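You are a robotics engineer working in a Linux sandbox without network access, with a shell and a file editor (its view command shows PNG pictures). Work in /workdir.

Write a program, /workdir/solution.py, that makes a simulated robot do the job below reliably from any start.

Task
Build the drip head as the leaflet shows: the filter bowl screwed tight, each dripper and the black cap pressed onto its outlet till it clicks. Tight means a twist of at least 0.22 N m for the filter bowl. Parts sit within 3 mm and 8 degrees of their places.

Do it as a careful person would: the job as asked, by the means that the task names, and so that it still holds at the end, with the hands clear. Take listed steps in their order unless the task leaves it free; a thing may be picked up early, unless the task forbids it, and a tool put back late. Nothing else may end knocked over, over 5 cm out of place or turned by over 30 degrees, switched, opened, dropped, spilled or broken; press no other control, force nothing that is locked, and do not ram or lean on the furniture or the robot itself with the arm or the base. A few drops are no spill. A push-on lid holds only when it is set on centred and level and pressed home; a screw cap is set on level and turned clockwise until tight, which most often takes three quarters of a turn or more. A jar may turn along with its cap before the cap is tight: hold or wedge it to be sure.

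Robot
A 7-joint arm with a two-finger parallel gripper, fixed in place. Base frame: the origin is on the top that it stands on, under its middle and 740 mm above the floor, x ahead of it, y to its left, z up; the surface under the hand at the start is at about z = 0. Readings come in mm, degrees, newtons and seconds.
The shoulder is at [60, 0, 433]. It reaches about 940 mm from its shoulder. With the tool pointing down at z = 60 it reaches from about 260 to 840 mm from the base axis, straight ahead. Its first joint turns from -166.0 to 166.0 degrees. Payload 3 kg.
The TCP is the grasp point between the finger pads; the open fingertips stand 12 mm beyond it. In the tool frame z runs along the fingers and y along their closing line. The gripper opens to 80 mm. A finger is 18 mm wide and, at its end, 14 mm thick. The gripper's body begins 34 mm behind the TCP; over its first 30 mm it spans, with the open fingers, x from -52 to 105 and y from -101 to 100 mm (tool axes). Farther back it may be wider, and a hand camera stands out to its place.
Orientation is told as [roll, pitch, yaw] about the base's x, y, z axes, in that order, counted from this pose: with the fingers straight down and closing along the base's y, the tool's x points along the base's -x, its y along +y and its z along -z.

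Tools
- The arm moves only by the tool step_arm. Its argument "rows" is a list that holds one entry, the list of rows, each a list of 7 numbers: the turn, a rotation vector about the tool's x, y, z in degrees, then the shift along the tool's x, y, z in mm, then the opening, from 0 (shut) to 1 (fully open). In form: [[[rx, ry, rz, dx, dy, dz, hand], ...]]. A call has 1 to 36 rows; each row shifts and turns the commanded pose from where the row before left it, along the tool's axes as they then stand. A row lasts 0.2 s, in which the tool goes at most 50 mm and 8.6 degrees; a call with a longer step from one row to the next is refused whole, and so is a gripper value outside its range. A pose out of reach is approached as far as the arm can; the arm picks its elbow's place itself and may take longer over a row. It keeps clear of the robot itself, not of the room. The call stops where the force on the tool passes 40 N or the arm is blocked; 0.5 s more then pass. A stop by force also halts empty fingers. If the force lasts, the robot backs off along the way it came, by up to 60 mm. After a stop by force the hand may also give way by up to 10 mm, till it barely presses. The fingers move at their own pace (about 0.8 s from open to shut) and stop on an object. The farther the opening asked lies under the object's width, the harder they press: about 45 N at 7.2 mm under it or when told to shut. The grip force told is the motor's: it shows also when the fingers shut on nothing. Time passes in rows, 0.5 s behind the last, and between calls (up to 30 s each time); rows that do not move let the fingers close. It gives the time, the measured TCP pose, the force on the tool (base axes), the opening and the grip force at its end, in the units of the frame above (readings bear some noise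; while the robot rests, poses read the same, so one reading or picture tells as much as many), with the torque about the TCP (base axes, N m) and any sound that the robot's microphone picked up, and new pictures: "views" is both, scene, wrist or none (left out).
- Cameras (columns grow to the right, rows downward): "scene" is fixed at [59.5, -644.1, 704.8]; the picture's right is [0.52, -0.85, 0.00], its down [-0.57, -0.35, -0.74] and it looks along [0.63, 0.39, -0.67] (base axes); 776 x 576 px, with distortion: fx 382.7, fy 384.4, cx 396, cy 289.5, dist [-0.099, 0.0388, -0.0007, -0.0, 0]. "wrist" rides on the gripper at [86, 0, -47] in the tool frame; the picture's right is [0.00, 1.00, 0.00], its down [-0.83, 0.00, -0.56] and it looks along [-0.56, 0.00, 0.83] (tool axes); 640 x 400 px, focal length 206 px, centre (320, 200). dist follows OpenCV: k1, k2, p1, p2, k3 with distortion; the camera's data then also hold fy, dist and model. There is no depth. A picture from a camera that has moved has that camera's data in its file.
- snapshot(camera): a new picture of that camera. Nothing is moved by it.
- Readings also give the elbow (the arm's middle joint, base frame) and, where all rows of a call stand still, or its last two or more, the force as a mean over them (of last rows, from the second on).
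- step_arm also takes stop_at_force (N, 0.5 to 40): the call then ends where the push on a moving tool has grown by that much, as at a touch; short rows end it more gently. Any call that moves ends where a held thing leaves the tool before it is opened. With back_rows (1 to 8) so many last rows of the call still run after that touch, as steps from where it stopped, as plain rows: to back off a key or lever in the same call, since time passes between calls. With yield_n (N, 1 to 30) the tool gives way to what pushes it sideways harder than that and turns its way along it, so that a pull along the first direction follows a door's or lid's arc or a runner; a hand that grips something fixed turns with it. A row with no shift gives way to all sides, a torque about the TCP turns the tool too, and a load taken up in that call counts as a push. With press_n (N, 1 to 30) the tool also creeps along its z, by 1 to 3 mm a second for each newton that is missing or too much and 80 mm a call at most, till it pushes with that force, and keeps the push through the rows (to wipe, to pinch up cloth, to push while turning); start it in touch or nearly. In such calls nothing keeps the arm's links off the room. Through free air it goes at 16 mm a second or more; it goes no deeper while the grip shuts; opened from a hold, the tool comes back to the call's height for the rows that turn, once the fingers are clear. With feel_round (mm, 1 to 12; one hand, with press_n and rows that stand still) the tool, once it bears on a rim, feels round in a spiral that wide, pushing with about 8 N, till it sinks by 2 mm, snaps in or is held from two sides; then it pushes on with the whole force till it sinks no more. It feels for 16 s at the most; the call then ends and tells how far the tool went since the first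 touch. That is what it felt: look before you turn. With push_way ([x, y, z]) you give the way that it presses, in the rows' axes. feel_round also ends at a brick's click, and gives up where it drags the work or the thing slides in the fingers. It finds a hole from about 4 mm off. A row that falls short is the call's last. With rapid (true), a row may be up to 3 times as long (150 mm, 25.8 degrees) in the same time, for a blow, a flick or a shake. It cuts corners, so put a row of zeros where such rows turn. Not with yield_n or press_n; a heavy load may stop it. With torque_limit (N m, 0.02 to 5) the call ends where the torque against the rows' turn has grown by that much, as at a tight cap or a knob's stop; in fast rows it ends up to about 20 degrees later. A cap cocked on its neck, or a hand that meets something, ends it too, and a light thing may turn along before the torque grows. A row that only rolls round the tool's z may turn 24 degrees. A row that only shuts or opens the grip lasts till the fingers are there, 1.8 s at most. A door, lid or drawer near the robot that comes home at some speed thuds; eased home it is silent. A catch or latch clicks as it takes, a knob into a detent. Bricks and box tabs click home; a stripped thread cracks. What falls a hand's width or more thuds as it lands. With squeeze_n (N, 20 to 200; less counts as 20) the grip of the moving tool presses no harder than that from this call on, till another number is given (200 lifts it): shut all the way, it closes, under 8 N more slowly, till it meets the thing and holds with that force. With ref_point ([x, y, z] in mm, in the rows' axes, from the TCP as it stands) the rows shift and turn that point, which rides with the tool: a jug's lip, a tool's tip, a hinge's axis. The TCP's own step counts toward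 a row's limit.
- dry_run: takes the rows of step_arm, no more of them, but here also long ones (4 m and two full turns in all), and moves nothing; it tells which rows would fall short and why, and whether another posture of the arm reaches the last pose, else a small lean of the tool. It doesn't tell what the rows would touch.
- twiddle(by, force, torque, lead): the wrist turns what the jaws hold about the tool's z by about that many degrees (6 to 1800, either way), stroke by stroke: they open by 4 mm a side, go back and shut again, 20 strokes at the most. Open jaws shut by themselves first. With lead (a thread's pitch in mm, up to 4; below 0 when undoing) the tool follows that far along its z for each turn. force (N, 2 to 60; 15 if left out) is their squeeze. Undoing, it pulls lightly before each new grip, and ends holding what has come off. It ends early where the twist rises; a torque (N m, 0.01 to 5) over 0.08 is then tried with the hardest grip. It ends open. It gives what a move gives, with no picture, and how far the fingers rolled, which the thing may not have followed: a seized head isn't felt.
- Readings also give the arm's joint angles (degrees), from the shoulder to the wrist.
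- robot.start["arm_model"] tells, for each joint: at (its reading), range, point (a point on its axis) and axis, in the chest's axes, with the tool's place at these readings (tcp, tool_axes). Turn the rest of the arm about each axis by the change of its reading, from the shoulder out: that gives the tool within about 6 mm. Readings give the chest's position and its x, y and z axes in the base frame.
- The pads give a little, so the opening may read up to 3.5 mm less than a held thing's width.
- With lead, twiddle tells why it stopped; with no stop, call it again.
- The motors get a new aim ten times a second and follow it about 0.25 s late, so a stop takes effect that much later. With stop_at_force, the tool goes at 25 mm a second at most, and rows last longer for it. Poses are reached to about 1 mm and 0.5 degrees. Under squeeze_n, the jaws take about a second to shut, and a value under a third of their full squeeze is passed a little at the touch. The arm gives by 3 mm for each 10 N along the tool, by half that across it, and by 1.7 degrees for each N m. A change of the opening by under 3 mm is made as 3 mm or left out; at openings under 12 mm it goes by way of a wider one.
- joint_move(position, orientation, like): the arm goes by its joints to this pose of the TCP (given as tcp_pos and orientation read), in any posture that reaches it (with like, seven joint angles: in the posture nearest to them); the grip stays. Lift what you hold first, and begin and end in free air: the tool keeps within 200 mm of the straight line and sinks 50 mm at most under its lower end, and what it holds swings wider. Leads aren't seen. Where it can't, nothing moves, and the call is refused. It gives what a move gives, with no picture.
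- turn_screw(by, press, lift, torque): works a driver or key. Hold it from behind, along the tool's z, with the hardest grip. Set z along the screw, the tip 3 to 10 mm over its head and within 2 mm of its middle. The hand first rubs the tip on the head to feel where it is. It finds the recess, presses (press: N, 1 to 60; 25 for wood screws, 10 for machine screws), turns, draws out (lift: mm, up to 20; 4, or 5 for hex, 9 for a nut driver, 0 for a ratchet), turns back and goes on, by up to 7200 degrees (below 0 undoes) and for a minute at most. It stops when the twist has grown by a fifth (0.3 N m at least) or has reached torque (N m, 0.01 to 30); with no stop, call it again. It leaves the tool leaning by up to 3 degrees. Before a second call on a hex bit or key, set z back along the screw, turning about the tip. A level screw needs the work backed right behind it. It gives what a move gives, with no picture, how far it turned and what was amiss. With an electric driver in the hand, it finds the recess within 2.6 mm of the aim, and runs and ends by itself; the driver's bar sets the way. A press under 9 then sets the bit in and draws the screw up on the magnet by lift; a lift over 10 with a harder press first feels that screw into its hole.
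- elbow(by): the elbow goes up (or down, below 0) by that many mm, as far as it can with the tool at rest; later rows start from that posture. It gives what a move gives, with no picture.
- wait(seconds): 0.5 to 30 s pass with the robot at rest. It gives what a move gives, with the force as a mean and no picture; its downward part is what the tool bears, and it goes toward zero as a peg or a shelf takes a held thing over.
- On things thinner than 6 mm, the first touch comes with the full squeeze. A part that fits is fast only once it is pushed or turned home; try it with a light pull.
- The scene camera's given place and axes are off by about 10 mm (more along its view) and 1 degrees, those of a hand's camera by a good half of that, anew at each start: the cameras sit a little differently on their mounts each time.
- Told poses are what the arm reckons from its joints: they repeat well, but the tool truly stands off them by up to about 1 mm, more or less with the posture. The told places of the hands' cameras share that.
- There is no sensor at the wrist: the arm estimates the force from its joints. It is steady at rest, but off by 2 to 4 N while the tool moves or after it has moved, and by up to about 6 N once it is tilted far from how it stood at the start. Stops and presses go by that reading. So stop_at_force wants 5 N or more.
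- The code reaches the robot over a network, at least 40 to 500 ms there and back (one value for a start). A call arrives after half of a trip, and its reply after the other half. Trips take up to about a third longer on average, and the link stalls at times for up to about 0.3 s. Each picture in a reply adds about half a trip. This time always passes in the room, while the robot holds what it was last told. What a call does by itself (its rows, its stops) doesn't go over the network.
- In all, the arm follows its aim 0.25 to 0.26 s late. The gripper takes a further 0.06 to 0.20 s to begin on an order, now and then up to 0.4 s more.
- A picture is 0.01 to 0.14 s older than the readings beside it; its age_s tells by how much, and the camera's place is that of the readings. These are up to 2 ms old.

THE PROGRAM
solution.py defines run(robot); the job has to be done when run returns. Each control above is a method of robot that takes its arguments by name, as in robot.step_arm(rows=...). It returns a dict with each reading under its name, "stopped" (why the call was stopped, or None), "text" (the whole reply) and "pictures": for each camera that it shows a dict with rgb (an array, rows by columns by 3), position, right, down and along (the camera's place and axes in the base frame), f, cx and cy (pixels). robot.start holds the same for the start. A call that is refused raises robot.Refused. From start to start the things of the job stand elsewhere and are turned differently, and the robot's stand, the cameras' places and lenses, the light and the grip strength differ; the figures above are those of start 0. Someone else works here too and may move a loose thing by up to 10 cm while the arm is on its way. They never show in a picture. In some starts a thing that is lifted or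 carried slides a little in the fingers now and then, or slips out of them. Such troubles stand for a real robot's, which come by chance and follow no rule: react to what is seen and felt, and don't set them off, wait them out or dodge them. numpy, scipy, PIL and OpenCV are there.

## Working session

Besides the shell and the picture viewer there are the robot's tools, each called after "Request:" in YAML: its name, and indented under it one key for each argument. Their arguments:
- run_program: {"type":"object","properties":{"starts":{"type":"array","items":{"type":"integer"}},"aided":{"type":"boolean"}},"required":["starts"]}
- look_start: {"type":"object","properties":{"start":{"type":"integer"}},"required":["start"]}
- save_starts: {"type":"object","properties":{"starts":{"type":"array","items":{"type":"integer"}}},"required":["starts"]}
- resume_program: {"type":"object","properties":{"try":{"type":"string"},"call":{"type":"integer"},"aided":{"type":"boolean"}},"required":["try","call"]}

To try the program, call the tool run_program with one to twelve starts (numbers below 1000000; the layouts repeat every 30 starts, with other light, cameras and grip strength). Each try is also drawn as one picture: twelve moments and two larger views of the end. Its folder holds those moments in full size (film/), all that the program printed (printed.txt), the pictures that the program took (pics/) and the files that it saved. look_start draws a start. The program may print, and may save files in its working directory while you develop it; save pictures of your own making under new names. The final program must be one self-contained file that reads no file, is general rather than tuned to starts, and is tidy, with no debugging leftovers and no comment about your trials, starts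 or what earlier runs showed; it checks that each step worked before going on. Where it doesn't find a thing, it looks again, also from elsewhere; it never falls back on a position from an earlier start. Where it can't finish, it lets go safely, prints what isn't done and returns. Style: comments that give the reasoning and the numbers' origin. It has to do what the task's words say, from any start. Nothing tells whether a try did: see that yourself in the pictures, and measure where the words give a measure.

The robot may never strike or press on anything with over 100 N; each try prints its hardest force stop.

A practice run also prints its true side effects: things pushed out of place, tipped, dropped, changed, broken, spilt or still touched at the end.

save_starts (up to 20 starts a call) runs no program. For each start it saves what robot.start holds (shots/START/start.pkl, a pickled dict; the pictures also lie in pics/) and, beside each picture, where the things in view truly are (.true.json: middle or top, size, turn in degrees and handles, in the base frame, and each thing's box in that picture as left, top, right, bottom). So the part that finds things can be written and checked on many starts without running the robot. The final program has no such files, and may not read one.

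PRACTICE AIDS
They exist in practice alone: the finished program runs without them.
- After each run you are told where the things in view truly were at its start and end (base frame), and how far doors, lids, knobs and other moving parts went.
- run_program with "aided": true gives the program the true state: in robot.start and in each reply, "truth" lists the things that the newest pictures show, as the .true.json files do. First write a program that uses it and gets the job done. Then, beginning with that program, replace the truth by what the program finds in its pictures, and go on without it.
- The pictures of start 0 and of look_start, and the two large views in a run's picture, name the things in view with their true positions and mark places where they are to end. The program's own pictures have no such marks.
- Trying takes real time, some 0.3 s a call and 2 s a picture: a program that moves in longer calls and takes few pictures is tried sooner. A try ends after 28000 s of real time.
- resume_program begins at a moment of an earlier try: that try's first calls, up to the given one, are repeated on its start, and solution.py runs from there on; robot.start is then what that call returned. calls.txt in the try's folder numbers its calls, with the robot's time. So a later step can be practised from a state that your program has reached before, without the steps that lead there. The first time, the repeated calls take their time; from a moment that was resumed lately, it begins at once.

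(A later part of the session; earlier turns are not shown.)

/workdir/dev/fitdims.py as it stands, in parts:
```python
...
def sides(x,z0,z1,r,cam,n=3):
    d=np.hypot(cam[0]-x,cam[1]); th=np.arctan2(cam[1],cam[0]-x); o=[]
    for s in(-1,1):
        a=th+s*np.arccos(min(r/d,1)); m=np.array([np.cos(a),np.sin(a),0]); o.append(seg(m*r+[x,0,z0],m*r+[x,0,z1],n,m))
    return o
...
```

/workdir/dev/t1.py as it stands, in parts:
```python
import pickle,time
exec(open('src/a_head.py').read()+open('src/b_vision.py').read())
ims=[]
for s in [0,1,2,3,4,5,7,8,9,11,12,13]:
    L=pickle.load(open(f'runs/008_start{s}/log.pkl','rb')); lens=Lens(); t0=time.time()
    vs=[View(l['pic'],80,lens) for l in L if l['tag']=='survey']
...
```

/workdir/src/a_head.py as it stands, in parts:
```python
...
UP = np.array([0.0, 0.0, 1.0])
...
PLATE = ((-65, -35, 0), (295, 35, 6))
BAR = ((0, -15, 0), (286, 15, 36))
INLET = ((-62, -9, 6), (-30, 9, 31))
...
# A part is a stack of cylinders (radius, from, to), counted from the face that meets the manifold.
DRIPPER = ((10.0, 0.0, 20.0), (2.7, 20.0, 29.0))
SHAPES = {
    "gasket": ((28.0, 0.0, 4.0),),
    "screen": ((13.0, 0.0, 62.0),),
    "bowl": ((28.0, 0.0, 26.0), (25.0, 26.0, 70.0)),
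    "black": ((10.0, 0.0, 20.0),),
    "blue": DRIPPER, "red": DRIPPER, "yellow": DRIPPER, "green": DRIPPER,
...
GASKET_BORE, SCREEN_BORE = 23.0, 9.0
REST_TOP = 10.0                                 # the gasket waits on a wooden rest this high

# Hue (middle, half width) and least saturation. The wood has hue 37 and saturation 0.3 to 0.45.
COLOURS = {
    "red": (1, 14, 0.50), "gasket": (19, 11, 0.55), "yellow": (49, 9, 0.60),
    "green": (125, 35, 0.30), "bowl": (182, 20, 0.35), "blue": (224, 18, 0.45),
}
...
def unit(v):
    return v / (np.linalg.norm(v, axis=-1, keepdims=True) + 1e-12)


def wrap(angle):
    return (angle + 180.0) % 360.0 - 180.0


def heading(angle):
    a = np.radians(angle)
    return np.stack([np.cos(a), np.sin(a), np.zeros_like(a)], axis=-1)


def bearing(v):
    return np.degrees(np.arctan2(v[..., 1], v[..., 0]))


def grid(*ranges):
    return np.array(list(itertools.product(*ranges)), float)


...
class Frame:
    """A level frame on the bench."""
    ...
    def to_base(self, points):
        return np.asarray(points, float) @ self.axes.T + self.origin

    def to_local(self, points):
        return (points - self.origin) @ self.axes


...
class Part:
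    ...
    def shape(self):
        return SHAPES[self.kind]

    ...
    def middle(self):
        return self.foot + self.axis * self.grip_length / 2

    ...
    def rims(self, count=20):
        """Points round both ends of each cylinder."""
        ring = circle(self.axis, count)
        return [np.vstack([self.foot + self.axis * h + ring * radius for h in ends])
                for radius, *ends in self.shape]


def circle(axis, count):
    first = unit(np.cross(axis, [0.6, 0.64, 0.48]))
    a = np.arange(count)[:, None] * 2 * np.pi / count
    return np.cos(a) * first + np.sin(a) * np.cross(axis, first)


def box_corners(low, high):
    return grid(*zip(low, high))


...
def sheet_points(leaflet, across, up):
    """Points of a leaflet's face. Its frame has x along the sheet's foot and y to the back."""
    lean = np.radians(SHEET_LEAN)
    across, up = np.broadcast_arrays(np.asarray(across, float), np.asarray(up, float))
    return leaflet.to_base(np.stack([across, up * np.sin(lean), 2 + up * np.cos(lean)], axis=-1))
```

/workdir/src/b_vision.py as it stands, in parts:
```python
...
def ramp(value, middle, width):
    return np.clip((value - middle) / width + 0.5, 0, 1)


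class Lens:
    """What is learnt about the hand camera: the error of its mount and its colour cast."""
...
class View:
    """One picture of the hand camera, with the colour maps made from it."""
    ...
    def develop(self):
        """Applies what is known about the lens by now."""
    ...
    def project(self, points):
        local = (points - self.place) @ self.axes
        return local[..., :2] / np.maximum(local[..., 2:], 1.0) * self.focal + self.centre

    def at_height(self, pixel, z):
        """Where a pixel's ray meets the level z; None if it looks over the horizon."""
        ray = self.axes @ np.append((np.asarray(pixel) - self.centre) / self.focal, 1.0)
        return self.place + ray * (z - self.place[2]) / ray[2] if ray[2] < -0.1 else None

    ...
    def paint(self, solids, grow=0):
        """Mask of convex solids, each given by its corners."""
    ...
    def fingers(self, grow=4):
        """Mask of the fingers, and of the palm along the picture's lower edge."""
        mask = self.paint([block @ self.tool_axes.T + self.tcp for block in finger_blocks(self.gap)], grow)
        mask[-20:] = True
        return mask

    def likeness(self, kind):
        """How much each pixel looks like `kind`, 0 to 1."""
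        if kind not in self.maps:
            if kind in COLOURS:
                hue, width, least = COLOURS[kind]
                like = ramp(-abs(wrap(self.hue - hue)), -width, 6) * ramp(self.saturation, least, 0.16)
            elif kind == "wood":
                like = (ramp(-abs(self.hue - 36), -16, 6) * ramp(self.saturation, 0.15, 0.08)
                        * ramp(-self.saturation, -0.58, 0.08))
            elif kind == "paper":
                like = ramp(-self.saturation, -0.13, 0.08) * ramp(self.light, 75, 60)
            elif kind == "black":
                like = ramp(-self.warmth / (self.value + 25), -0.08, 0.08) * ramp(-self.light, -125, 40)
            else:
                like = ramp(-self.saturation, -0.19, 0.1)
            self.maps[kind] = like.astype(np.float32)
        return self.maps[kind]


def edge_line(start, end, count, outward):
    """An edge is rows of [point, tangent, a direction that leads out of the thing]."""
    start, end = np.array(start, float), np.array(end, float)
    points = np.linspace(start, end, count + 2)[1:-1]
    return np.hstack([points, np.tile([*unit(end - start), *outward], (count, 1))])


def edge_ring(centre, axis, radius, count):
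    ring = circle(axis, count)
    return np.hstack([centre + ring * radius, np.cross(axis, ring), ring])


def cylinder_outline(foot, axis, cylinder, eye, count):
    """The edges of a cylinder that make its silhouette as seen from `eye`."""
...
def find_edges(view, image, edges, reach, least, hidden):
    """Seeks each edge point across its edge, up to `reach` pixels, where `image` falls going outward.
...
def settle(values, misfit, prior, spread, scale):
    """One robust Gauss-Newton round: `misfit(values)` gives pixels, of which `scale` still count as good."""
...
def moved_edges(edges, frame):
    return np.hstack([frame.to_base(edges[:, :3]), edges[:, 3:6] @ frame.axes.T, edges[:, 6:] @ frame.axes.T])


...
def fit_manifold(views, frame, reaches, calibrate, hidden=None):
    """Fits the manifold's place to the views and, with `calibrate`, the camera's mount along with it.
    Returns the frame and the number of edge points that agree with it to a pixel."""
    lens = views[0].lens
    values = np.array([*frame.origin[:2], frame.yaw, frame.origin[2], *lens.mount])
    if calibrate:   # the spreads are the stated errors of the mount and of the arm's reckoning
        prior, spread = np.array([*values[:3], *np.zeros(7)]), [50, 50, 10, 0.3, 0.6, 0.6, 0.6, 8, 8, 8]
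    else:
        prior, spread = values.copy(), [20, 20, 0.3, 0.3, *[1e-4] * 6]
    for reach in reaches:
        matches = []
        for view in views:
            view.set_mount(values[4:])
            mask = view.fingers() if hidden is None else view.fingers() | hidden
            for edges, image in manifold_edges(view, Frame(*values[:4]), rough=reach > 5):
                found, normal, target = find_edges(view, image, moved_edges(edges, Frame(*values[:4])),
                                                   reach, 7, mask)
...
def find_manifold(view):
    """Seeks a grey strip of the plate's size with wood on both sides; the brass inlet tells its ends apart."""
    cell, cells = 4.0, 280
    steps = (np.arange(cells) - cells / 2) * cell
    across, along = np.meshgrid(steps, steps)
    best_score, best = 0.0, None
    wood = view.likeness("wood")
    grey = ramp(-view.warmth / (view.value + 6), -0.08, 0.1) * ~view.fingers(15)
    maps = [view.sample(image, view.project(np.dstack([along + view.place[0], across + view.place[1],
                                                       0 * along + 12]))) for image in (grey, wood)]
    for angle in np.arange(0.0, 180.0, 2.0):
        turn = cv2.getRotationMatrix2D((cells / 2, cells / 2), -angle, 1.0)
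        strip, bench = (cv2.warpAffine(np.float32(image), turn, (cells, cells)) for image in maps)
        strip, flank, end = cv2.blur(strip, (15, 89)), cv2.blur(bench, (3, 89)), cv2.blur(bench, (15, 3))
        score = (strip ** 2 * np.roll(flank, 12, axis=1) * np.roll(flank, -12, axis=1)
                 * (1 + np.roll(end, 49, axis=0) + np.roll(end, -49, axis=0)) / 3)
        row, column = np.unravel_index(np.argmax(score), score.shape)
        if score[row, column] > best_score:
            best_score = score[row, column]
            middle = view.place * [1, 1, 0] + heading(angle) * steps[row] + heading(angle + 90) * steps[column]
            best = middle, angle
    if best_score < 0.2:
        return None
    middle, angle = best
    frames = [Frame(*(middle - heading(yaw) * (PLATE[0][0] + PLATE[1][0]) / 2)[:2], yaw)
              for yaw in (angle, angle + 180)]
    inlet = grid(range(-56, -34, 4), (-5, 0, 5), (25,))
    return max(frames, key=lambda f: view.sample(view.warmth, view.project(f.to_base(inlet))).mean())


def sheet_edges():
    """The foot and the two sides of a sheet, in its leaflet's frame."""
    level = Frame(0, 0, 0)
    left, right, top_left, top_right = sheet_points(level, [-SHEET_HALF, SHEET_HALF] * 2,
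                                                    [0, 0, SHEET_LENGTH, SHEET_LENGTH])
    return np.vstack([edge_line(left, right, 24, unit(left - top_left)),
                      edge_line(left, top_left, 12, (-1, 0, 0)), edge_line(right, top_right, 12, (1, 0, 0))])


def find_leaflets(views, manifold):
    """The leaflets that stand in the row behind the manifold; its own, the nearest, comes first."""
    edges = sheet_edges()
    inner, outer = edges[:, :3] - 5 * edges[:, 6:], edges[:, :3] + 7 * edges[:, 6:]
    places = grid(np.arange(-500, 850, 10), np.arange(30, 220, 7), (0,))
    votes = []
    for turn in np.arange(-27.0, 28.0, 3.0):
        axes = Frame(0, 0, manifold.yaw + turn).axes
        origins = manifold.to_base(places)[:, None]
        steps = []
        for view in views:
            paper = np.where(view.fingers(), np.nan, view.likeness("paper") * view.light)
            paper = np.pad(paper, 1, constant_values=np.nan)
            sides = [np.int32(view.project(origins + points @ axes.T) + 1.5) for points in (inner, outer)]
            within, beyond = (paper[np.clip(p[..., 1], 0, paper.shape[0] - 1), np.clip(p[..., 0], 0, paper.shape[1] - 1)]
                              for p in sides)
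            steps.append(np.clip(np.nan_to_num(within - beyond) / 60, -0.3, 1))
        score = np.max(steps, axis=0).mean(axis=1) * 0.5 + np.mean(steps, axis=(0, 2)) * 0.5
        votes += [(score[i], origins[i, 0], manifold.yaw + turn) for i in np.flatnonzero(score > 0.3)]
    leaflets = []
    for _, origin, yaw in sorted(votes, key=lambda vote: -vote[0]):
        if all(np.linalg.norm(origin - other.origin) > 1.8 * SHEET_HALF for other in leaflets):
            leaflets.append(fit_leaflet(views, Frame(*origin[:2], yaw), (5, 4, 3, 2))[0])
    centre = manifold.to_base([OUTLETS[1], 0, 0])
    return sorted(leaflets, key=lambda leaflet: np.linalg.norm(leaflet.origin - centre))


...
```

```bash
cd /workdir && python3 - <<'EOF'
s=open('src/b_vision.py').read()
old=s[s.index("    inlet = grid(range(-56"):s.index("def sheet_edges")]
new='''    return max((fit_manifold([view], frame, (6, 4, 3, 2), False) for frame in frames), key=lambda fit: fit[1])[0]


'''
s=s.replace(old,new).replace("with wood on both sides; the brass inlet tells its ends apart.","with wood on both sides, and tries it both ways round.")
s=s.replace("prior, spread = values.copy(), [20, 20, 0.3, 0.3, *[1e-4] * 6]","prior, spread = values.copy(), [20, 20, 2, 0.3, *[1e-4] * 6]")
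open('src/b_vision.py','w').write(s)
EOF
cat > dev/t2.py <<'EOF'
import pickle,time
exec(open('src/a_head.py').read()+open('src/b_vision.py').read())
from scipy.optimize import least_squares
for s in [0,1,2,3,4,5,7,8,9,11,12,13]:
    L=pickle.load(open(f'runs/008_start{s}/log.pkl','rb')); lens=Lens()
    az=45 if s in (5,11,13) else 15
    ls=[l for l in L if l['tag']=='survey']
    vs=[View(l['pic'],80,lens) for l in ls]; v=[v for v,l in zip(vs,ls) if abs(bearing(l['p'])-az)<3][0]
    fs=[find_manifold(u) for u in vs]
    ns=[0 if g is None else fit_manifold([u],g,(2,),False)[1] for u,g in zip(vs,fs)]
    f=find_manifold(v); f,n=fit_manifold([v],f,(6,4,3,2),True); f,n=fit_manifold(vs,f,(3,2,2),True)
    tr={(tuple(t['centre'][:2]),t['yaw']) for l in L for t in l['truth'] if t['name']=='leaflet'}
    lv=[View(l['pic'],80,lens) for l in L if l['tag']=='leaf']
    t0=time.time(); ls=find_leaflets([v],f); t1=time.time()
    l0=ls[0]; views=vs+lv
    P=np.array([*l0.origin[:2],l0.yaw,30,304,210.])
    def E(P):
        global SHEET_LEAN,SHEET_LENGTH,SHEET_HALF
        SHEET_LEAN,SHEET_LENGTH,SHEET_HALF=P[3:]
        a,b=sheet_points(Frame(0,0,0),[-P[5],P[5]],P[4])
        return moved_edges(np.vstack([sheet_edges(),edge_line(a,b,12,(0,.5,.8))]),Frame(*P[:3]))
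    for reach in (8,6,4,3,2):
        e=E(P); M=[(u,*find_edges(u,u.likeness('paper')*u.light,e,reach,15,u.fingers())) for u in views]
        def mis(P):
            p=E(P)[:,:3]; return np.concatenate([((u.project(p)-t)*n).sum(1)[fo] for u,fo,n,t in M])
        r=least_squares(mis,P,loss='cauchy',f_scale=.3*reach); P=r.x
    E(np.array([0,0,0,30,304,210.]))
    print(s,[(None if g is None else round(g.yaw-f.yaw),k) for g,k in zip(fs,ns)],[(*l.to_base([0,96.5,0])[:2].round().astype(int).tolist(),round(l.yaw,1)) for l in ls],tr,round(t1-t0,1),P.round(1),[Frame(*P[:3]).to_local(np.array([*t[0],0]))[:2].round() for t in tr if abs(t[1]-P[2])<2][:1])
EOF
python3 dev/t2.py
```

```text
0 [(0, 185), (0, 230), (0, 226), (0, 232)] [(383, 82, 74.9), (371, 703, 91.6)] {((375.0, 699.0), 91.0), ((384.0, 80.0), 75.0)} 0.6 [476.8  56.9  74.8  29.6 303.3 210.7] [array([-2., 96.])]Traceback (most recent call last):
  File "/workdir/dev/t2.py", line 15, in <module>
    l0=ls[0]; views=vs+lv
       ~~^^^
IndexError: list index out of range
```

```bash
cd /workdir && cat > dev/t3.py <<'EOF'
import pickle,time
exec(open('src/a_head.py').read()+open('src/b_vision.py').read())
s=1
L=pickle.load(open(f'runs/008_start{s}/log.pkl','rb')); lens=Lens()
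ls=[l for l in L if l['tag']=='survey']
vs=[View(l['pic'],80,lens) for l in ls]
for v in vs:
    f=find_manifold(v); print(f.origin,f.yaw,fit_manifold([v],f,(2,),False)[1])
    g=Frame(*f.to_base([230,0,0])[:2],f.yaw+180); g,n=fit_manifold([v],g,(6,4,3,2),False); print('   ',g.origin,g.yaw,n)
v=vs[1]
cv2.imwrite('dev/a.png',np.hstack([v.likeness('paper')*v.light,v.likeness('wood')*255]))
EOF
python3 dev/t3.py
```

```text
[ 5.19345528e+02  1.31650575e+02 -1.06311438e-01] 94.99342672500751 192
    [5.00558153e+02 3.57935900e+02 6.47090933e-03] 274.42592794317994 118
[ 5.25509288e+02  1.32428866e+02 -9.68552265e-02] 95.24083249976233 260
    [5.05232465e+02 3.57667758e+02 1.29667449e-02] 275.13045322918117 116
[5.05585544e+02 3.95778060e+02 7.28848684e-03] 275.2352099739219 119
    [5.25644372e+02 1.70591518e+02 6.42390179e-03] 455.04915105680544 188
[5.37256130e+02 9.51969532e+01 2.59029558e-02] 95.27887071612379 198
    [5.16574364e+02 3.19229954e+02 2.81252137e-02] 275.2501312654068 96[ WARN:0@1.772] global loadsave.cpp:1063 imwrite_ Unsupported depth image for selected encoder is fallbacked to CV_8U.
```

View /workdir/dev/a.png

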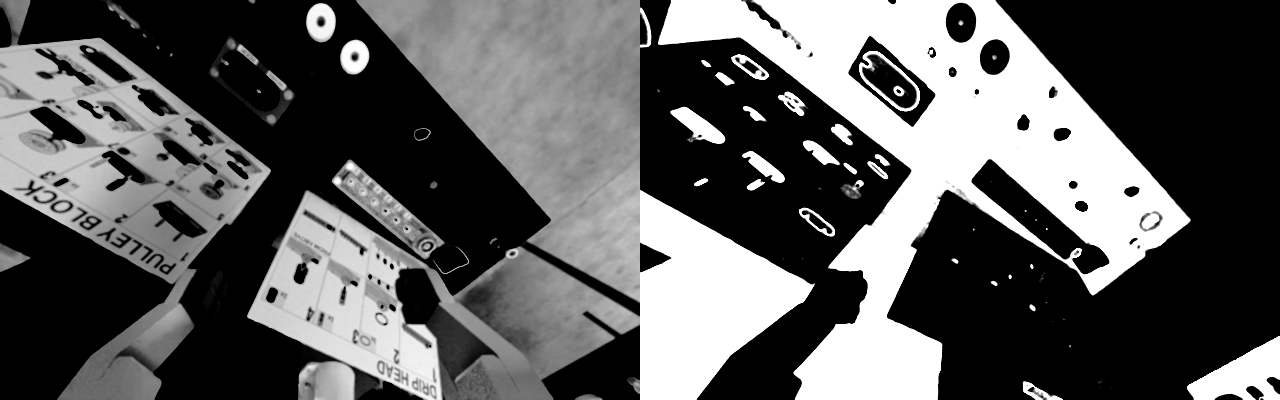

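```bash
cd /workdir && python3 - <<'EOF'
s=open('src/b_vision.py').read()
old=s[s.index("    middle, angle = best\n"):s.index("def sheet_edges")]
new='''    middle, angle = best
    frames = [Frame(*(middle - heading(yaw) * ((PLATE[0][0] + PLATE[1][0]) / 2 + shift))[:2], yaw)
              for yaw in (angle, angle + 180) for shift in range(-45, 46, 15)]
    return max((fit_manifold([view], frame, (6, 4, 3, 2), False) for frame in frames), key=lambda fit: fit[1])


'''
s=s.replace(old,new).replace("with wood on both sides, and tries it both ways round.","with wood on both sides. Things at its ends blur\n    its length, so the edges are fitted from several shifts and both ways round. Returns as fit_manifold.")
s=s.replace("    if best_score < 0.2:\n        return None\n","    if best_score < 0.2:\n        return None, 0\n")
s=s.replace("grey = ramp(-view.warmth / (view.value + 6), -0.08, 0.1) * ~view.fingers(15)","grey = ramp(-view.warmth / (view.value + 6), -0.08, 0.1) * (view.saturation < 0.35) * ~view.fingers(15)")
open('src/b_vision.py','w').write(s)
s=open('dev/t2.py').read()
s=s.replace("fs=[find_manifold(u) for u in vs]\n    ns=[0 if g is None else fit_manifold([u],g,(2,),False)[1] for u,g in zip(vs,fs)]","fs,ns=zip(*[find_manifold(u) for u in vs])").replace("f=find_manifold(v);","f=fs[np.argmax(ns)];").replace("round(g.yaw-f.yaw)","int(f.to_local(g.origin)[0])")
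open('dev/t2.py','w').write(s)
EOF
time python3 dev/t2.py
```

```text
0 [(-17, 185), (-9, 230), (4, 224), (16, 231)] [(383, 82, 74.9), (371, 703, 91.6)] {((375.0, 699.0), 91.0), ((384.0, 80.0), 75.0)} 0.8 [476.8  56.9  74.8  29.6 303.3 210.7] [array([-2., 96.])]
1 [(6, 194), (6, 260), (7, 268), (5, 247)] [(356, 214, 101.9), (266, 739, 95.4)] {((265.0, 738.0), 95.0), ((354.0, 214.0), 102.0)} 0.8 [450.5 235.3 101.9  30.2 303.6 211.8] [array([-1., 99.])]
2 [(0, 257), (-2, 272), (-5, 243), (-8, 171)] [(427, 86, 74.1), (391, 670, 93.7)] {((390.0, 667.0), 94.0), ((426.0, 86.0), 74.0)} 0.8 [520.   59.2  74.   29.8 303.3 210.4] [array([-0., 98.])]
3 [(4, 267), (6, 270), (2, 242), (338, 144)] [(382, 144, 79.5), (396, 630, 86.6), (233, -417, 66.8)] {((381.0, 146.0), 79.0), ((395.0, 629.0), 87.0)} 0.6 [476.6 125.9  79.2  30.1 303.5 211.7] [array([ 2., 98.])]
4 [(3, 252), (1, 234), (-3, 226), (-4, 161)] [(341, 54, 91.8), (340, 693, 87.0)] {((341.0, 53.0), 92.0), ((341.0, 690.0), 87.0)} 0.6 [437.6  55.6  91.6  29.7 302.5 211.1] [array([ 0., 97.])]
5 [(None, 0), (9, 248), (6, 258), (3, 275)] [(188, 371, 135.8), (-258, 768, 139.5), (579, 161, 113.7)] {((190.0, 372.0), 136.0)} 0.6 [254.9 441.  135.9  29.4 302.1 210.1] [array([-1., 95.])]
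7 [(3, 266), (4, 269), (1, 240), (None, 0)] [(380, 119, 84.3), (444, 621, 82.7), (240, -476, 68.3)] {((379.0, 120.0), 84.0), ((443.0, 619.0), 83.0)} 0.8 [475.9 107.9  84.   29.5 302.1 210.5] [array([ 2., 98.])]
8 [(-12, 138), (-9, 222), (-3, 249), (1, 246)] [(372, 122, 95.4), (379, 752, 87.3)] {((371.0, 123.0), 95.0), ((380.0, 751.0), 87.0)} 0.8 [467.9 132.5  95.2  30.  305.  212.4] [array([-1., 97.])]
9 [(-3, 236), (0, 266), (0, 253), (-2, 154)] [(407, 79, 79.9), (427, 661, 85.6), (245, -341, 65.1)] {((405.0, 80.0), 80.0), ((422.0, 661.0), 86.0)} 0.8 [502.7  60.   80.1  29.8 304.  211.1] [array([  3., 100.])]
11 [(5, 261), (2, 260), (0, 259), (None, 0)] [(196, 353, 129.2), (-182, 741, 132.9)] {((200.0, 356.0), 130.0)} 0.8 [270.5 413.8 129.4  29.  299.6 209.4] [array([ 0., 91.])]
12 [(1, 169), (1, 249), (2, 273), (0, 269)] [(353, 58, 84.2), (399, 682, 86.3), (235, -380, 65.4)] {((356.0, 58.0), 84.0), ((399.0, 678.0), 87.0)} 0.6 [449.9  46.5  84.1  29.  301.3 210.1] [array([ 2., 95.])]
13 [(None, 0), (-12, 246), (-7, 260), (-4, 275)] [(131, 384, 127.6), (-244, 761, 136.7)] {((129.0, 384.0), 128.0)} 0.6 [206.7 443.2 128.1  29.8 304.3 211.6] [array([ 1., 98.])]
real	0m50.166s
user	0m48.514s
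sys	0m1.800s
```

```bash
cd /workdir && python3 - <<'EOF'
s=open('src/b_vision.py').read()
s=s.replace("np.arange(-500, 850, 10), np.arange(30, 220, 7)","np.arange(-150, 850, 10), np.arange(30, 220, 7)")
s=s.replace('''                like = ramp(-self.warmth / (self.value + 25), -0.08, 0.08) * ramp(-self.light, -125, 40)
''','''                like = ramp(-self.chroma / (self.value + 25), -0.15, 0.08) * ramp(-self.light, -125, 40)
''')
open('src/b_vision.py','w').write(s)
EOF
cat > src/c_parts.py <<'EOF'


def resting(kind, place, axis, floor=0.0):
    """The part with its middle over `place` and its lowest point on `floor`."""
    part = Part(kind, np.zeros(3), np.asarray(axis, float))
    lowest = min(h * axis[2] - radius * np.hypot(*axis[:2]) for radius, *ends in part.shape for h in ends)
    part.foot = np.array([*(place[:2] - part.middle[:2]), floor - lowest])
    return part


def lying_axis(kind, angle):
    """The bowl lies on its collar and on its closed end, which is 3 degrees lower."""
    return unit(heading(angle) - UP * (0.052 if kind == "bowl" else 0.0))


def stances(kind, place, step):
    """The ways in which a part can rest at a place."""
    if kind == "gasket":
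        return [resting(kind, place, UP, REST_TOP), resting(kind, place, UP)]
    turns = np.arange(0.0, 180.0 if len(SHAPES[kind]) == 1 else 360.0, step)
    axes = [UP, -UP] if kind == "bowl" else [UP]
    return [resting(kind, place, axis) for axis in axes + [lying_axis(kind, angle) for angle in turns]]


def silhouette(view, part, border):
    """The part's mask in a patch of the picture, a rim round it, and the patch's top left pixel."""
    outlines = [view.project(points) for points in part.rims()]
    corner = np.floor(np.vstack(outlines).min(axis=0)).astype(int) - border
    size = np.minimum(np.ceil(np.vstack(outlines).max(axis=0)).astype(int) + border - corner, 500)
    fine = np.zeros(size[::-1] * 3, np.uint8)

    def fill(outline, value):
        cv2.fillConvexPoly(fine, cv2.convexHull(np.int32((outline - corner) * 3 + 1.5)), value)

    for outline in outlines:
        fill(outline, 255)
    if part.kind == "gasket":
        fill(view.project(part.middle + circle(part.axis, 24) * (GASKET_BORE - 0.5)), 0)
    mask = cv2.resize(fine, tuple(size), interpolation=cv2.INTER_AREA).astype(np.float32) / 255
    disc = cv2.getStructuringElement(cv2.MORPH_ELLIPSE, (2 * border - 1,) * 2)
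    return mask, cv2.dilate(mask, disc) - mask, corner


def patch(image, corner, size, outside=0.0):
    return cv2.warpAffine(image, np.float32([[1, 0, -corner[0]], [0, 1, -corner[1]]]), tuple(size[::-1]),
                          flags=cv2.INTER_NEAREST, borderValue=outside)


def pixels_per_mm(view, point):
    return view.focal / max((point - view.place) @ view.axes[:, 2], 30.0)


def agreement(view, part, like, known):
    """Overlap over union of the silhouette and the likeness where that is `known`, and the share known."""
    mask, rim, corner = silhouette(view, part, int(3 + 5 * pixels_per_mm(view, part.middle)))
    like, known = patch(like, corner, mask.shape), patch(known, corner, mask.shape)
    overlap = (np.minimum(mask, like) * known).sum()
    union = (np.maximum(mask, like * (mask + rim)) * known).sum()
    return overlap / (union + 1e-6), (mask * known).sum() / (mask.sum() + 1e-6)


def slide(view, part, evidence, radius):
    """Slides the part over the bench, up to `radius`, to where its silhouette gathers most evidence."""
    scale = pixels_per_mm(view, part.middle)
    mask, _, corner = silhouette(view, part, 2)
    reach = int(radius * scale) + 2
    gain = cv2.matchTemplate(patch(evidence, corner - reach, np.add(mask.shape, 2 * reach)), mask, cv2.TM_CCORR)
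    near_best = gain >= gain.max() - 0.02 * abs(gain.max())
    row, column = np.unravel_index(np.argmax(gain), gain.shape)
    labels = ndimage.label(near_best)[0]
    shift = np.array(ndimage.center_of_mass(labels == labels[row, column]))[::-1] - reach
    place = view.at_height(view.project(part.middle) + shift, part.middle[2])
    return part if place is None else Part(part.kind, part.foot + place - part.middle, part.axis)


def contrast(view, part):
    """A map that is linear in the colours, high on the part and zero on wood in any shade."""
    if part.kind == "black":
        return -view.light
    if part.kind == "screen":
        return -view.warmth
    mask, _, corner = silhouette(view, part, 2)
    weight = mask * patch(view.likeness(part.kind), corner, mask.shape)
    colour = (patch(view.rgb, corner, mask.shape) * weight[..., None]).sum(axis=(0, 1))
    wood = unit(np.array(WOOD))
    return view.rgb @ np.float32(unit(colour - wood * (colour @ wood)))


def part_edges(view, part):
    """The part's edges as the camera sees them, each with the map that shows it."""
    image = contrast(view, part)
    outlines = [cylinder_outline(part.foot, part.axis, cylinder, view.place, 36 if cylinder[0] > 5 else 12)
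                for cylinder in part.shape]
    hulls = [cv2.convexHull(np.float32(view.project(points))) for points in part.rims()]
    for index, edges in enumerate(outlines):
        outer = [all(cv2.pointPolygonTest(hull, tuple(pixel), True) < -1 for hull in hulls[:index] + hulls[index + 1:])
                 for pixel in view.project(edges[:, :3])]
        yield edges[outer], image
    if part.kind == "screen" and part.upright:
        yield edge_ring(part.foot + part.axis * part.grip_length, part.axis, SCREEN_BORE, 36), -view.light


def refine(view, part, moved, spread, hidden, reaches=(3, 2, 1.5)):
    """Fits the part's edges; `moved(part, values)` displaces it, by about `spread` at most.
    Returns the part and the share of its edge points that agree."""
    values = np.zeros(len(spread))
    for reach in reaches:
        now = moved(part, values)
        matches = [(edges, *find_edges(view, image, edges, reach, 6, hidden)) for edges, image in part_edges(view, now)]
        points, found, normals, pixels = (np.concatenate(column) for column in zip(*matches))

        def misfit(trial):
            then = moved(part, trial)
            turn = Rotation.from_rotvec(np.cross(now.axis, then.axis))
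            placed = turn.apply(points[:, :3] - now.foot) + then.foot
            return ((view.project(placed) - pixels) * normals).sum(axis=1)[found]

        values, errors = settle(values, misfit, 0 * values, spread, 0.4 * reach)
    return moved(part, values), (abs(errors) < 1.2).sum() / len(found)


def shifted_on_bench(part, values):
    axis = Rotation.from_rotvec(UP * values[2], degrees=True).apply(part.axis)
    return Part(part.kind, part.middle + [*values[:2], 0] - axis * part.grip_length / 2, axis)


def fit_part(view, kind, place, backdrop, hidden):
    """The best stance of a part near `place`, or None. Pixels of the `backdrop`, the known things that may
    be before or behind the part, count only if they have the part's own colour."""
    like = view.likeness(kind)
    known = np.float32(~hidden & (~backdrop | (like > 0.5) & (kind in COLOURS)))
    evidence = (2 * like - 1) * known
    trials = [slide(view, part, evidence, 8 + part.grip_length / 3) for part in stances(kind, place, 15.0)]
    trials.sort(key=lambda part: -agreement(view, part, like, known)[0])
    best = None
    for part in trials[:3]:
        part, _ = refine(view, slide(view, part, evidence, 3), shifted_on_bench, [3, 3, 10], known < 0.5)
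        part.match, share = agreement(view, part, like, known)
        part.seen_from = np.linalg.norm(part.middle - view.place)
        if share > 0.55 and (best is None or part.match > best.match):
            best = part
    return best


def seeds(view, kind, hidden):
    """Places on the bench where a patch of the kind's colour and of about its size is seen."""
    sample = stances(kind, np.zeros(3), 360.0)[0]
    _, _, stats, centres = cv2.connectedComponentsWithStats(np.uint8((view.likeness(kind) > 0.5) & ~hidden))
    area = 700.0 if kind == "gasket" else 2 * sample.shape[0][0] * sample.grip_length
    for (*_, pixels), centre in zip(stats[1:], centres[1:]):
        place = view.at_height(centre, sample.middle[2]) if pixels > 15 else None
        if place is not None and 0.2 < pixels / pixels_per_mm(view, place) ** 2 / area < 5:
            yield place
EOF
python3 - <<'EOF'
s=open('/workdir/src/a_head.py').read()
s=s.replace("# Hue (middle, half width) and least saturation. The wood has hue 37 and saturation 0.3 to 0.45.\n","# Hue (middle, half width) and least saturation. The wood has hue 37 and saturation 0.3 to 0.45.\nWOOD = (1.16, 1.02, 0.82)                       # its red, green and blue when the paper is white\n")
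open('/workdir/src/a_head.py','w').write(s)
EOF
cat > dev/t4.py <<'EOF'
import pickle,time,sys
exec(''.join(open(f'src/{n}.py').read() for n in ('a_head','b_vision','c_parts')))
NAMES={'filter screen':'screen','rubber gasket':'gasket','filter bowl':'bowl','blanking cap':'black','blue dripper':'blue','red dripper':'red','green dripper':'green','yellow dripper':'yellow'}
for run,f0 in (('007_start6',(625.4,94.5,93.3)),('004_start10',None)):
    L=[l for l in pickle.load(open(f'runs/{run}/log.pkl','rb')) if l['cam']=='wrist']; lens=Lens()
    vs=[View(l['pic'],l['gap'],lens) for l in L]
    if f0: f=Frame(*f0); lens.mount=np.array([-.13,.24,.19,7.16,-6.37,.46]); [v.develop() for v in vs]
    else:
        f,n=find_manifold(vs[0])
        for k in range(1,9): f,n=fit_manifold(vs[:k],f,(6,4,3,2),True)
    f,n=fit_manifold(vs[:12],f,(2,2),True); [v.develop() for v in vs]
    print(run,f.origin,f.yaw,n,lens.mount.round(2))
    for i,(v,l) in enumerate(zip(vs,L)):
        back=v.paint([f.to_base(box_corners(*b)) for b in (PLATE,BAR,INLET)]+[f.to_base(np.vstack([circle(UP,16)*31+UP*z for z in (0,49)]))],2)
        out=[]
        for t in l['truth']:
            if t['name'] not in NAMES: continue
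            k=NAMES[t['name']]; c=np.array(t['centre']); d=np.linalg.norm(c-v.place)
            px=v.project(c)
            if d>330 or not(15<px[0]<625 and 15<px[1]<300): continue
            t0=time.time(); p=fit_part(v,k,c+[3,-3,0],back,v.fingers())
            if p is None: out.append(f'{k}:None'); continue
            cc=p.foot+p.axis*p.shape[-1][2]/2
            e=cc-c
            out.append(f"{k} d{d:.0f} m{p.match:.2f} e({e[0]:.1f},{e[1]:.1f},{e[2]:.0f})"+(f" a{wrap(bearing(p.axis)-t['yaw']):.0f}" if abs(p.axis[2])<.5 else ' up' if p.upright else ' DOWN'))
        print(i,' | '.join(out))
EOF
time python3 dev/t4.py
```

```text
007_start6 [ 6.25411505e+02  9.44863548e+01 -1.27142072e-01] 93.33020493846145 2208 [-0.16  0.34  0.26  6.92 -6.72  0.84]
0 
1 
2 
3 red d209 m0.93 e(-0.0,0.6,-0) a179
4 bowl d247 m0.91 e(0.1,0.1,0) a-0 | blue d249 m0.82 e(-0.4,0.5,-0) a-180 | red d294 m0.91 e(0.0,0.2,-0) a-178 | black d268 m0.84 e(-0.0,-0.1,0) up | yellow d286 m0.85 e(-0.1,0.9,-0) a180 | red d305 m0.89 e(2.4,-3.3,4) up
5 bowl:None
6 red d150 m0.94 e(0.3,0.3,-0) a-179
7 bowl d104 m0.97 e(-0.0,0.2,0) a0
8 bowl:None | blue d96 m0.91 e(-0.5,0.5,-0) a179 | red d176 m0.94 e(-0.8,0.7,-0) a-178 | yellow:None
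9 bowl d216 m0.93 e(0.1,-0.3,0) a-0 | blue d260 m0.80 e(-0.2,0.8,-0) a-180 | black d299 m0.76 e(0.3,-0.1,0) up | yellow d329 m0.80 e(0.3,0.8,-0) a178 | green d286 m0.89 e(0.5,-0.0,-0) a-177
10 bowl d227 m0.91 e(2.7,2.3,0) a-1 | blue d285 m0.72 e(0.0,1.4,-0) a-178 | green d330 m0.85 e(0.8,0.4,-0) a-178
11 bowl d190 m0.89 e(1.7,1.7,0) a-0 | blue d286 m0.74 e(-2.3,9.8,-0) a-17 | red d222 m0.69 e(0.9,0.3,-0) a177
12 blue d184 m0.82 e(0.0,0.5,-0) a179 | red d217 m0.90 e(0.8,0.4,-0) a-179 | black d212 m0.80 e(0.8,0.1,0) up | yellow d224 m0.83 e(0.5,0.8,-0) a-179 | green d238 m0.88 e(-0.5,0.1,-0) a178
13 bowl d244 m0.89 e(3.3,2.8,0) a-0 | blue d289 m0.72 e(0.4,1.0,-0) a-177 | red d312 m0.80 e(0.4,0.9,-0) a-179
14 bowl d279 m0.89 e(0.4,0.5,0) a-0 | blue d296 m0.72 e(0.6,0.6,-0) a177 | red d321 m0.89 e(0.9,1.0,-0) a-177 | black d324 m0.75 e(1.6,1.6,-0) a50
15 
16 red d230 m0.90 e(0.7,0.5,-0) a179
17 bowl d275 m0.85 e(1.7,1.6,0) a0 | blue d262 m0.73 e(0.3,1.2,-0) a180 | black d277 m0.76 e(3.5,1.9,-0) a36 | yellow d277 m0.83 e(1.0,1.5,-0) a-178 | green d310 m0.80 e(0.8,1.4,-0) a180
18 bowl d271 m0.86 e(0.9,0.3,0) a-1 | blue d242 m0.81 e(-1.6,4.2,4) up | black d246 m0.84 e(2.6,1.4,-0) a46 | green d272 m0.86 e(0.4,0.9,-0) a179
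19 gasket d293 m0.60 e(11.7,-11.8,-10) up | bowl d151 m0.92 e(-0.1,-0.1,0) a-0 | red d217 m0.84 e(1.6,-0.7,-0) a-179
004_start10 [6.08634617e+02 9.76737864e+01 4.71857128e-01] 91.01474547266365 2575 [-0.21 -0.37 -0.12  2.24  5.04  4.71]
0 
1 screen d324 m0.76 e(1.1,-0.7,0) up
2 screen d265 m0.64 e(1.5,-0.6,0) up | red d272 m0.91 e(0.9,0.6,-0) a179 | black d274 m0.35 e(3.1,-1.0,-0) a-155 | yellow d317 m0.85 e(0.7,-0.2,-0) a-179 | red d263 m0.80 e(1.4,-0.6,-0) a179
3 screen d244 m0.82 e(1.2,-0.9,0) up | blue d303 m0.75 e(3.4,-4.6,4) up | red d310 m0.88 e(0.7,0.1,-0) a179 | black d284 m0.65 e(2.8,0.7,-0) a-100 | red d282 m0.81 e(1.3,-0.6,-0) a179
4 screen d304 m0.45 e(1.3,-0.8,-0) up | red d255 m0.76 e(1.0,-0.3,-0) a178 | black d287 m0.43 e(3.0,-2.9,-0) a177 | yellow d265 m0.88 e(1.6,3.7,4) up | red d264 m0.78 e(1.4,-1.2,-0) a-180
5 screen d240 m0.71 e(33.4,-30.5,-18) a148 | red d231 m0.93 e(0.9,0.2,-0) a180 | black d242 m0.35 e(3.7,-2.0,-0) a-163 | yellow d275 m0.90 e(0.6,-0.1,-0) a-180 | red d225 m0.82 e(1.4,-0.8,-0) a179
6 screen d240 m0.71 e(33.2,-31.2,-18) a148 | red d229 m0.91 e(0.9,0.3,-0) a180 | black d241 m0.23 e(3.3,-1.7,-0) a-165 | yellow d272 m0.89 e(0.6,-0.3,-0) a-180 | red d223 m0.79 e(1.4,-0.6,-0) a-180
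7 red d213 m0.93 e(0.6,0.7,-0) a180 | yellow d287 m0.77 e(0.5,-0.2,-0) a-177 | red d193 m0.92 e(1.0,-0.3,-0) a180
8 bowl d264 m0.81 e(-0.2,-3.5,0) a1
9 red d117 m0.95 e(1.2,0.2,-0) a180 | red d106 m0.85 e(1.3,-0.6,-0) a180
10 red d152 m0.95 e(-0.2,0.5,-0) a-88 | black d97 m0.67 e(-3.7,-8.6,-0) a-78 | yellow d193 m0.88 e(-0.4,0.3,-0) a-175 | red d111 m0.94 e(-0.4,-1.0,-0) a-180
11 screen d147 m0.62 e(1.0,-0.7,0) up | black d214 m0.66 e(-11.0,-31.5,-0) a-102 | red d239 m0.82 e(0.6,0.6,-0) a-175 | green:None
12 gasket d119 m0.75 e(0.5,-0.2,0) up | blue d82 m0.86 e(0.2,-0.4,-0) a180
13 bowl d160 m0.87 e(1.3,-0.3,0) a-1 | blue d279 m0.57 e(3.1,1.0,-0) a175
real	0m17.488s
user	0m16.898s
sys	0m0.728s
```

```bash
cd /workdir && cat > dev/common.py <<'EOF'
import pickle,time,sys,glob,os
exec(''.join(open(f).read() for f in sorted(glob.glob('/workdir/src/*.py'))))
NAMES={'filter screen':'screen','rubber gasket':'gasket','filter bowl':'bowl','blanking cap':'black','blue dripper':'blue','red dripper':'red','green dripper':'green','yellow dripper':'yellow'}
def true_part(t):
    k=NAMES[t['name']]; c=np.array(t['centre'],float)
    if t['tilt']<10: ax=UP
    else: ax=lying_axis(k,t['yaw']+(0. if k=='bowl' else 180.))
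    return Part(k,c-ax*SHAPES[k][-1][2]/2,ax)
def tile(v,p,size=300,like=True):
    px=v.project(np.vstack(p.rims())); c=(px.min(0)+px.max(0))/2; h=np.ptp(px,axis=0).max()*0.75+4; s=size/2/h
    M=np.float32([[s,0,size/2-s*c[0]],[0,s,size/2-s*c[1]]])
    a=cv2.warpAffine(np.ascontiguousarray(v.raw[...,::-1]),M,(size,size),flags=cv2.INTER_CUBIC)
    for e,_ in part_edges(v,p):
        for q in v.project(e[:,:3]): cv2.circle(a,tuple(np.int32((q-c)*s+size/2+.5)),1,(255,0,255),-1)
    if not like: return a
    b=cv2.cvtColor(np.uint8(cv2.warpAffine(v.likeness(p.kind),M,(size,size))*255),cv2.COLOR_GRAY2BGR)
    return np.hstack([a,cv2.resize(b,(size//2,size))])
def sheet(ims,cols,out='/workdir/dev/a.png'):
    ims=list(ims)
    while len(ims)%cols: ims.append(np.zeros_like(ims[0]))
    cv2.imwrite(out,np.vstack([np.hstack(ims[i:i+cols]) for i in range(0,len(ims),cols)]))
EOF
cat > dev/t5.py <<'EOF'
exec(open('dev/common.py').read())
ims=[]
for run,mount,cases in (('007_start6',[-0.16,0.34,0.26,6.92,-6.72,0.84],[(7,'bowl'),(9,'bowl'),(11,'bowl'),(8,'blue'),(6,'red'),(12,'black'),(17,'black'),(19,'gasket')]),('004_start10',[-0.21,-0.37,-0.12,2.24,5.04,4.71],[(2,'screen'),(3,'screen'),(11,'screen'),(3,'black'),(10,'black'),(12,'gasket'),(12,'blue'),(13,'bowl')])):
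    L=[l for l in pickle.load(open(f'runs/{run}/log.pkl','rb')) if l['cam']=='wrist']; lens=Lens(); lens.mount=np.array(mount)
    for i,k in cases:
        v=View(L[i]['pic'],80,lens)
        ps=[true_part(t) for t in L[i]['truth'] if NAMES.get(t['name'])==k]; p=min(ps,key=lambda p:np.linalg.norm(p.foot-v.place))
        p,_=refine(v,p,shifted_on_bench,[1,1,2],v.fingers())
        ims.append(tile(v,p))
        m,_,c=silhouette(v,p,2); print(k,[np.percentile(patch(x,c,m.shape)[m>.99],[10,50,90]).round(2) for x in (v.light,v.saturation,v.warmth/(v.value+25))])
sheet(ims,4)
EOF
python3 dev/t5.py
```

```text
bowl [array([42.17, 56.66, 76.61]), array([0.33, 0.52, 0.59]), array([-0.49, -0.41, -0.24])]
bowl [array([113.62, 143.53, 186.54]), array([0.4 , 0.57, 0.63]), array([-0.57, -0.52, -0.37])]
bowl [array([ 49.24,  95.97, 129.22]), array([0.38, 0.56, 0.61]), array([-0.54, -0.48, -0.29])]
blue [array([ 65.52,  96.03, 115.65]), array([0.53, 0.67, 0.71]), array([-0.64, -0.6 , -0.46])]
red [array([ 54.68,  86.18, 102.28]), array([0.61, 0.68, 0.71]), array([0.52, 0.61, 0.64])]
black [array([27.67, 62.94, 71.74]), array([0.04, 0.11, 0.22]), array([-0.09,  0.03,  0.17])]
black [array([20.39, 69.57, 77.37]), array([0.04, 0.1 , 0.29]), array([-0.08,  0.03,  0.2 ])]
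gasket [array([ 82.07, 146.26, 161.37]), array([0.51, 0.59, 0.67]), array([0.47, 0.55, 0.6 ])]
screen [array([ 37.74, 100.15, 250.69]), array([0.01, 0.09, 0.31]), array([0.01, 0.06, 0.26])]
screen [array([ 49.94, 129.99, 252.23]), array([0.01, 0.05, 0.21]), array([0.  , 0.03, 0.18])]
screen [array([ 21.45,  92.88, 177.1 ]), array([0.07, 0.15, 0.25]), array([0.05, 0.13, 0.21])]
black [array([42.6 , 83.45, 95.75]), array([0.01, 0.09, 0.31]), array([-0.02,  0.07,  0.25])]
black [array([28.87, 82.05, 93.95]), array([0.01, 0.03, 0.36]), array([-0.01,  0.02,  0.26])]
gasket [array([ 66.34,  92.08, 131.59]), array([0.64, 0.71, 0.75]), array([0.57, 0.64, 0.66])]
blue [array([ 60.25,  97.75, 126.19]), array([0.43, 0.6 , 0.66]), array([-0.59, -0.53, -0.38])]
bowl [array([48.83, 55.16, 73.2 ]), array([0.37, 0.47, 0.54]), array([-0.4 , -0.34, -0.22])]
```

View /workdir/dev/a.png

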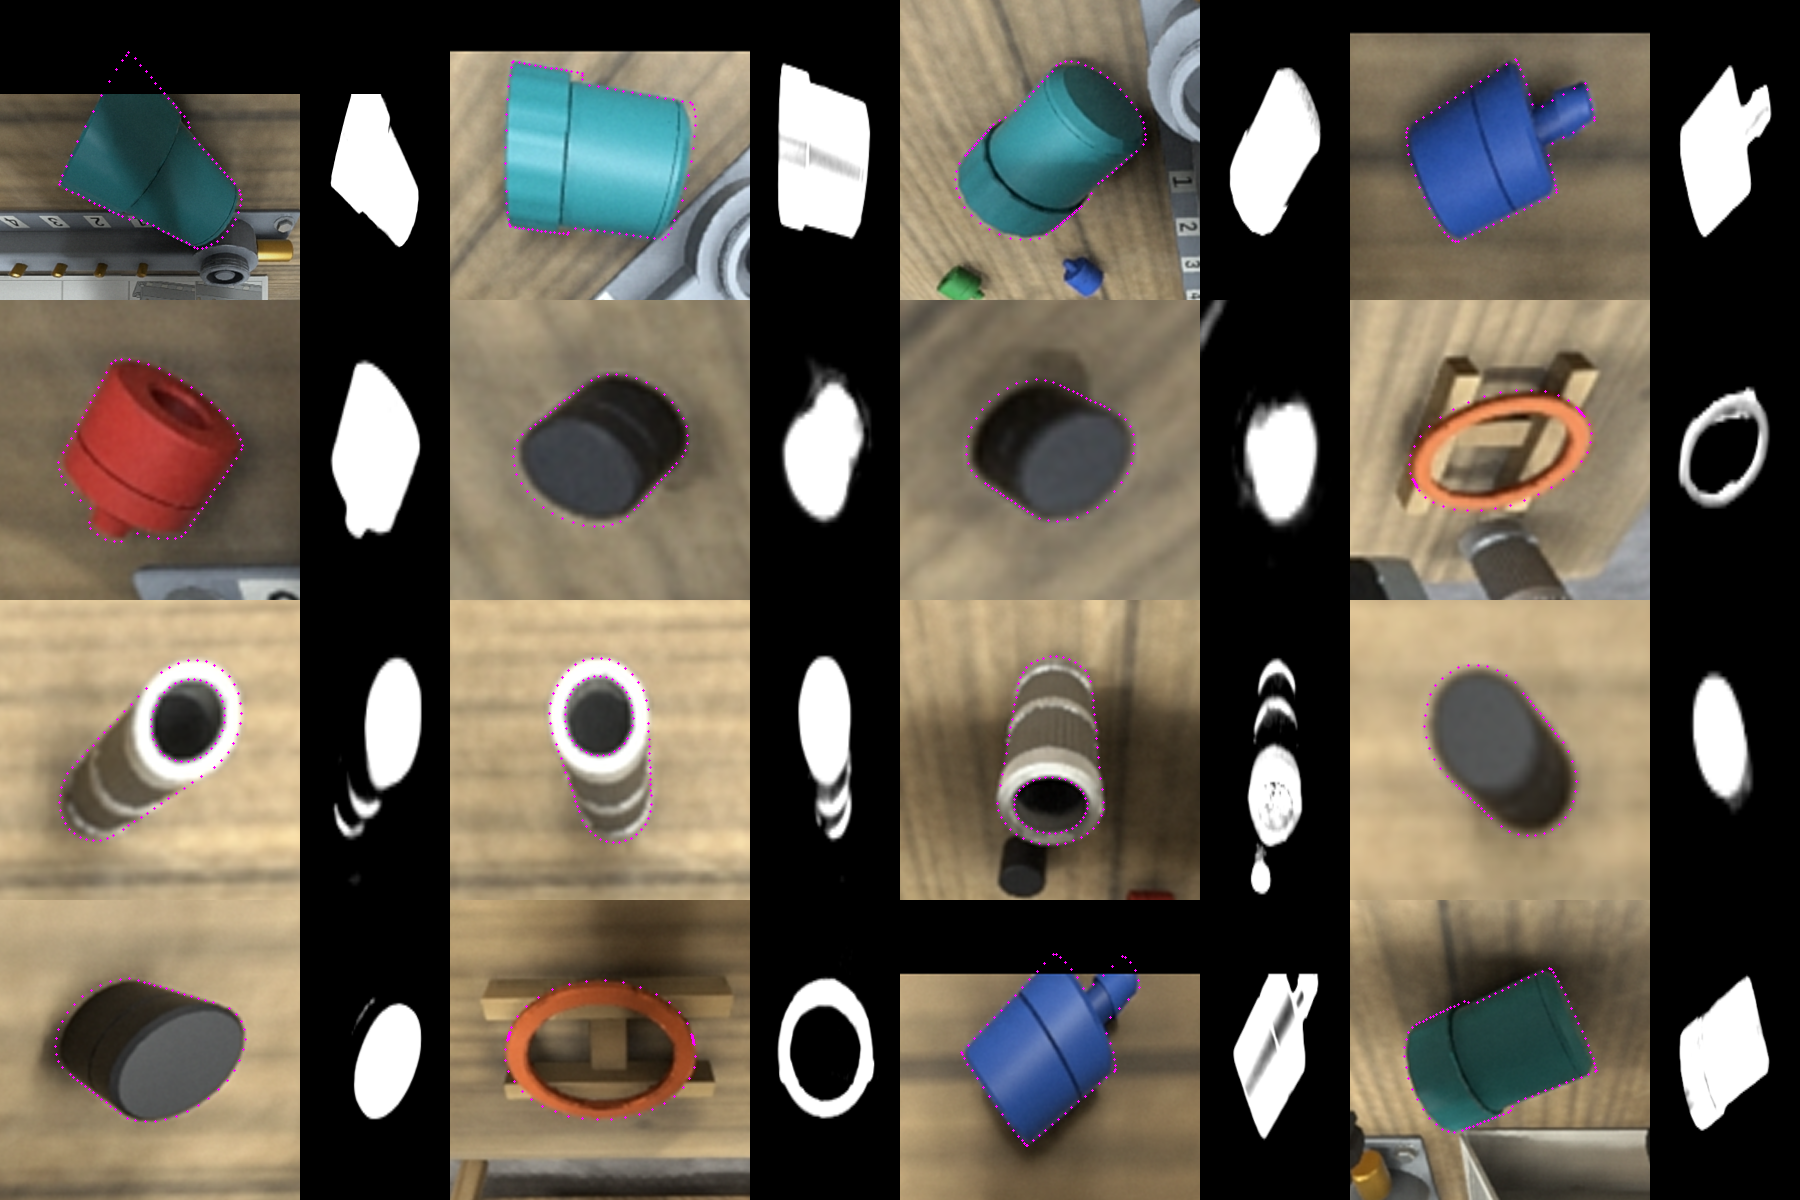

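```bash
cd /workdir && python3 - <<'EOF'
s=open('src/b_vision.py').read()
old=s[s.index('            elif kind == "black":'):s.index('            self.maps[kind] = like')]
new='''            else:
                # The sides of the cap and of the screen mirror the wood's colour, but are much darker.
                wood = self.likeness("wood") + 1e-3
                shade = self.light * cv2.blur(wood, (61, 61)) / (cv2.blur(wood * self.light, (61, 61)) + 1e-3)
                neutral = ramp(-self.chroma / (self.value + 25), -0.15, 0.08)
                if kind == "black":
                    like = np.maximum(neutral * ramp(-shade, -0.75, 0.2), ramp(-shade, -0.47, 0.14))
                else:
                    like = np.maximum(neutral, ramp(-shade, -0.62, 0.16))
                like *= ramp(-self.chroma / (self.value + 25), -0.36, 0.08)
'''
s=s.replace(old,new)
open('src/b_vision.py','w').write(s)
s=open('src/a_head.py').read()
s=s.replace('"bowl": ((28.0, 0.0, 26.0), (25.0, 26.0, 70.0)),','"bowl": ((27.8, 0.0, 24.0), (25.0, 24.0, 66.0), (22.5, 66.0, 70.0)),').replace("(2.7, 20.0, 29.0)","(2.9, 20.0, 29.0)")
open('src/a_head.py','w').write(s)
EOF
python3 dev/t5.py >/dev/null; python3 dev/t4.py | grep -o -E "(black|screen)[^|]*" | tr '\n' '|'
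```

```text
black d268 m0.89 e(-0.1,-0.1,-0) up |black d299 m0.86 e(0.2,-0.6,0) up |black d212 m0.87 e(0.8,0.1,0) up |black d324 m0.86 e(0.1,0.1,0) up|black d277 m0.89 e(1.0,0.5,0) up |black d246 m0.47 e(0.5,0.2,0) up |screen d324 m0.88 e(1.1,-0.7,0) up|screen d265 m0.83 e(1.5,-0.6,0) up |black d274 m0.54 e(1.0,-0.4,0) up |screen d244 m0.84 e(1.2,-0.9,0) up |black d284 m0.79 e(0.3,-1.0,0) up |screen d304 m0.79 e(1.3,-0.8,0) up |black d287 m0.57 e(0.8,-0.9,-0) up |screen d240 m0.79 e(1.6,-1.1,0) up |black d242 m0.50 e(1.0,-0.8,0) up |screen d240 m0.77 e(1.4,-0.6,0) up |black d241 m0.48 e(0.9,-0.6,0) up |black d97 m0.60 e(-0.0,-1.5,0) up |screen d147 m0.58 e(-2.0,40.3,-18) a-157 |black d214 m0.80 e(0.2,-0.2,-0) a120 |
```

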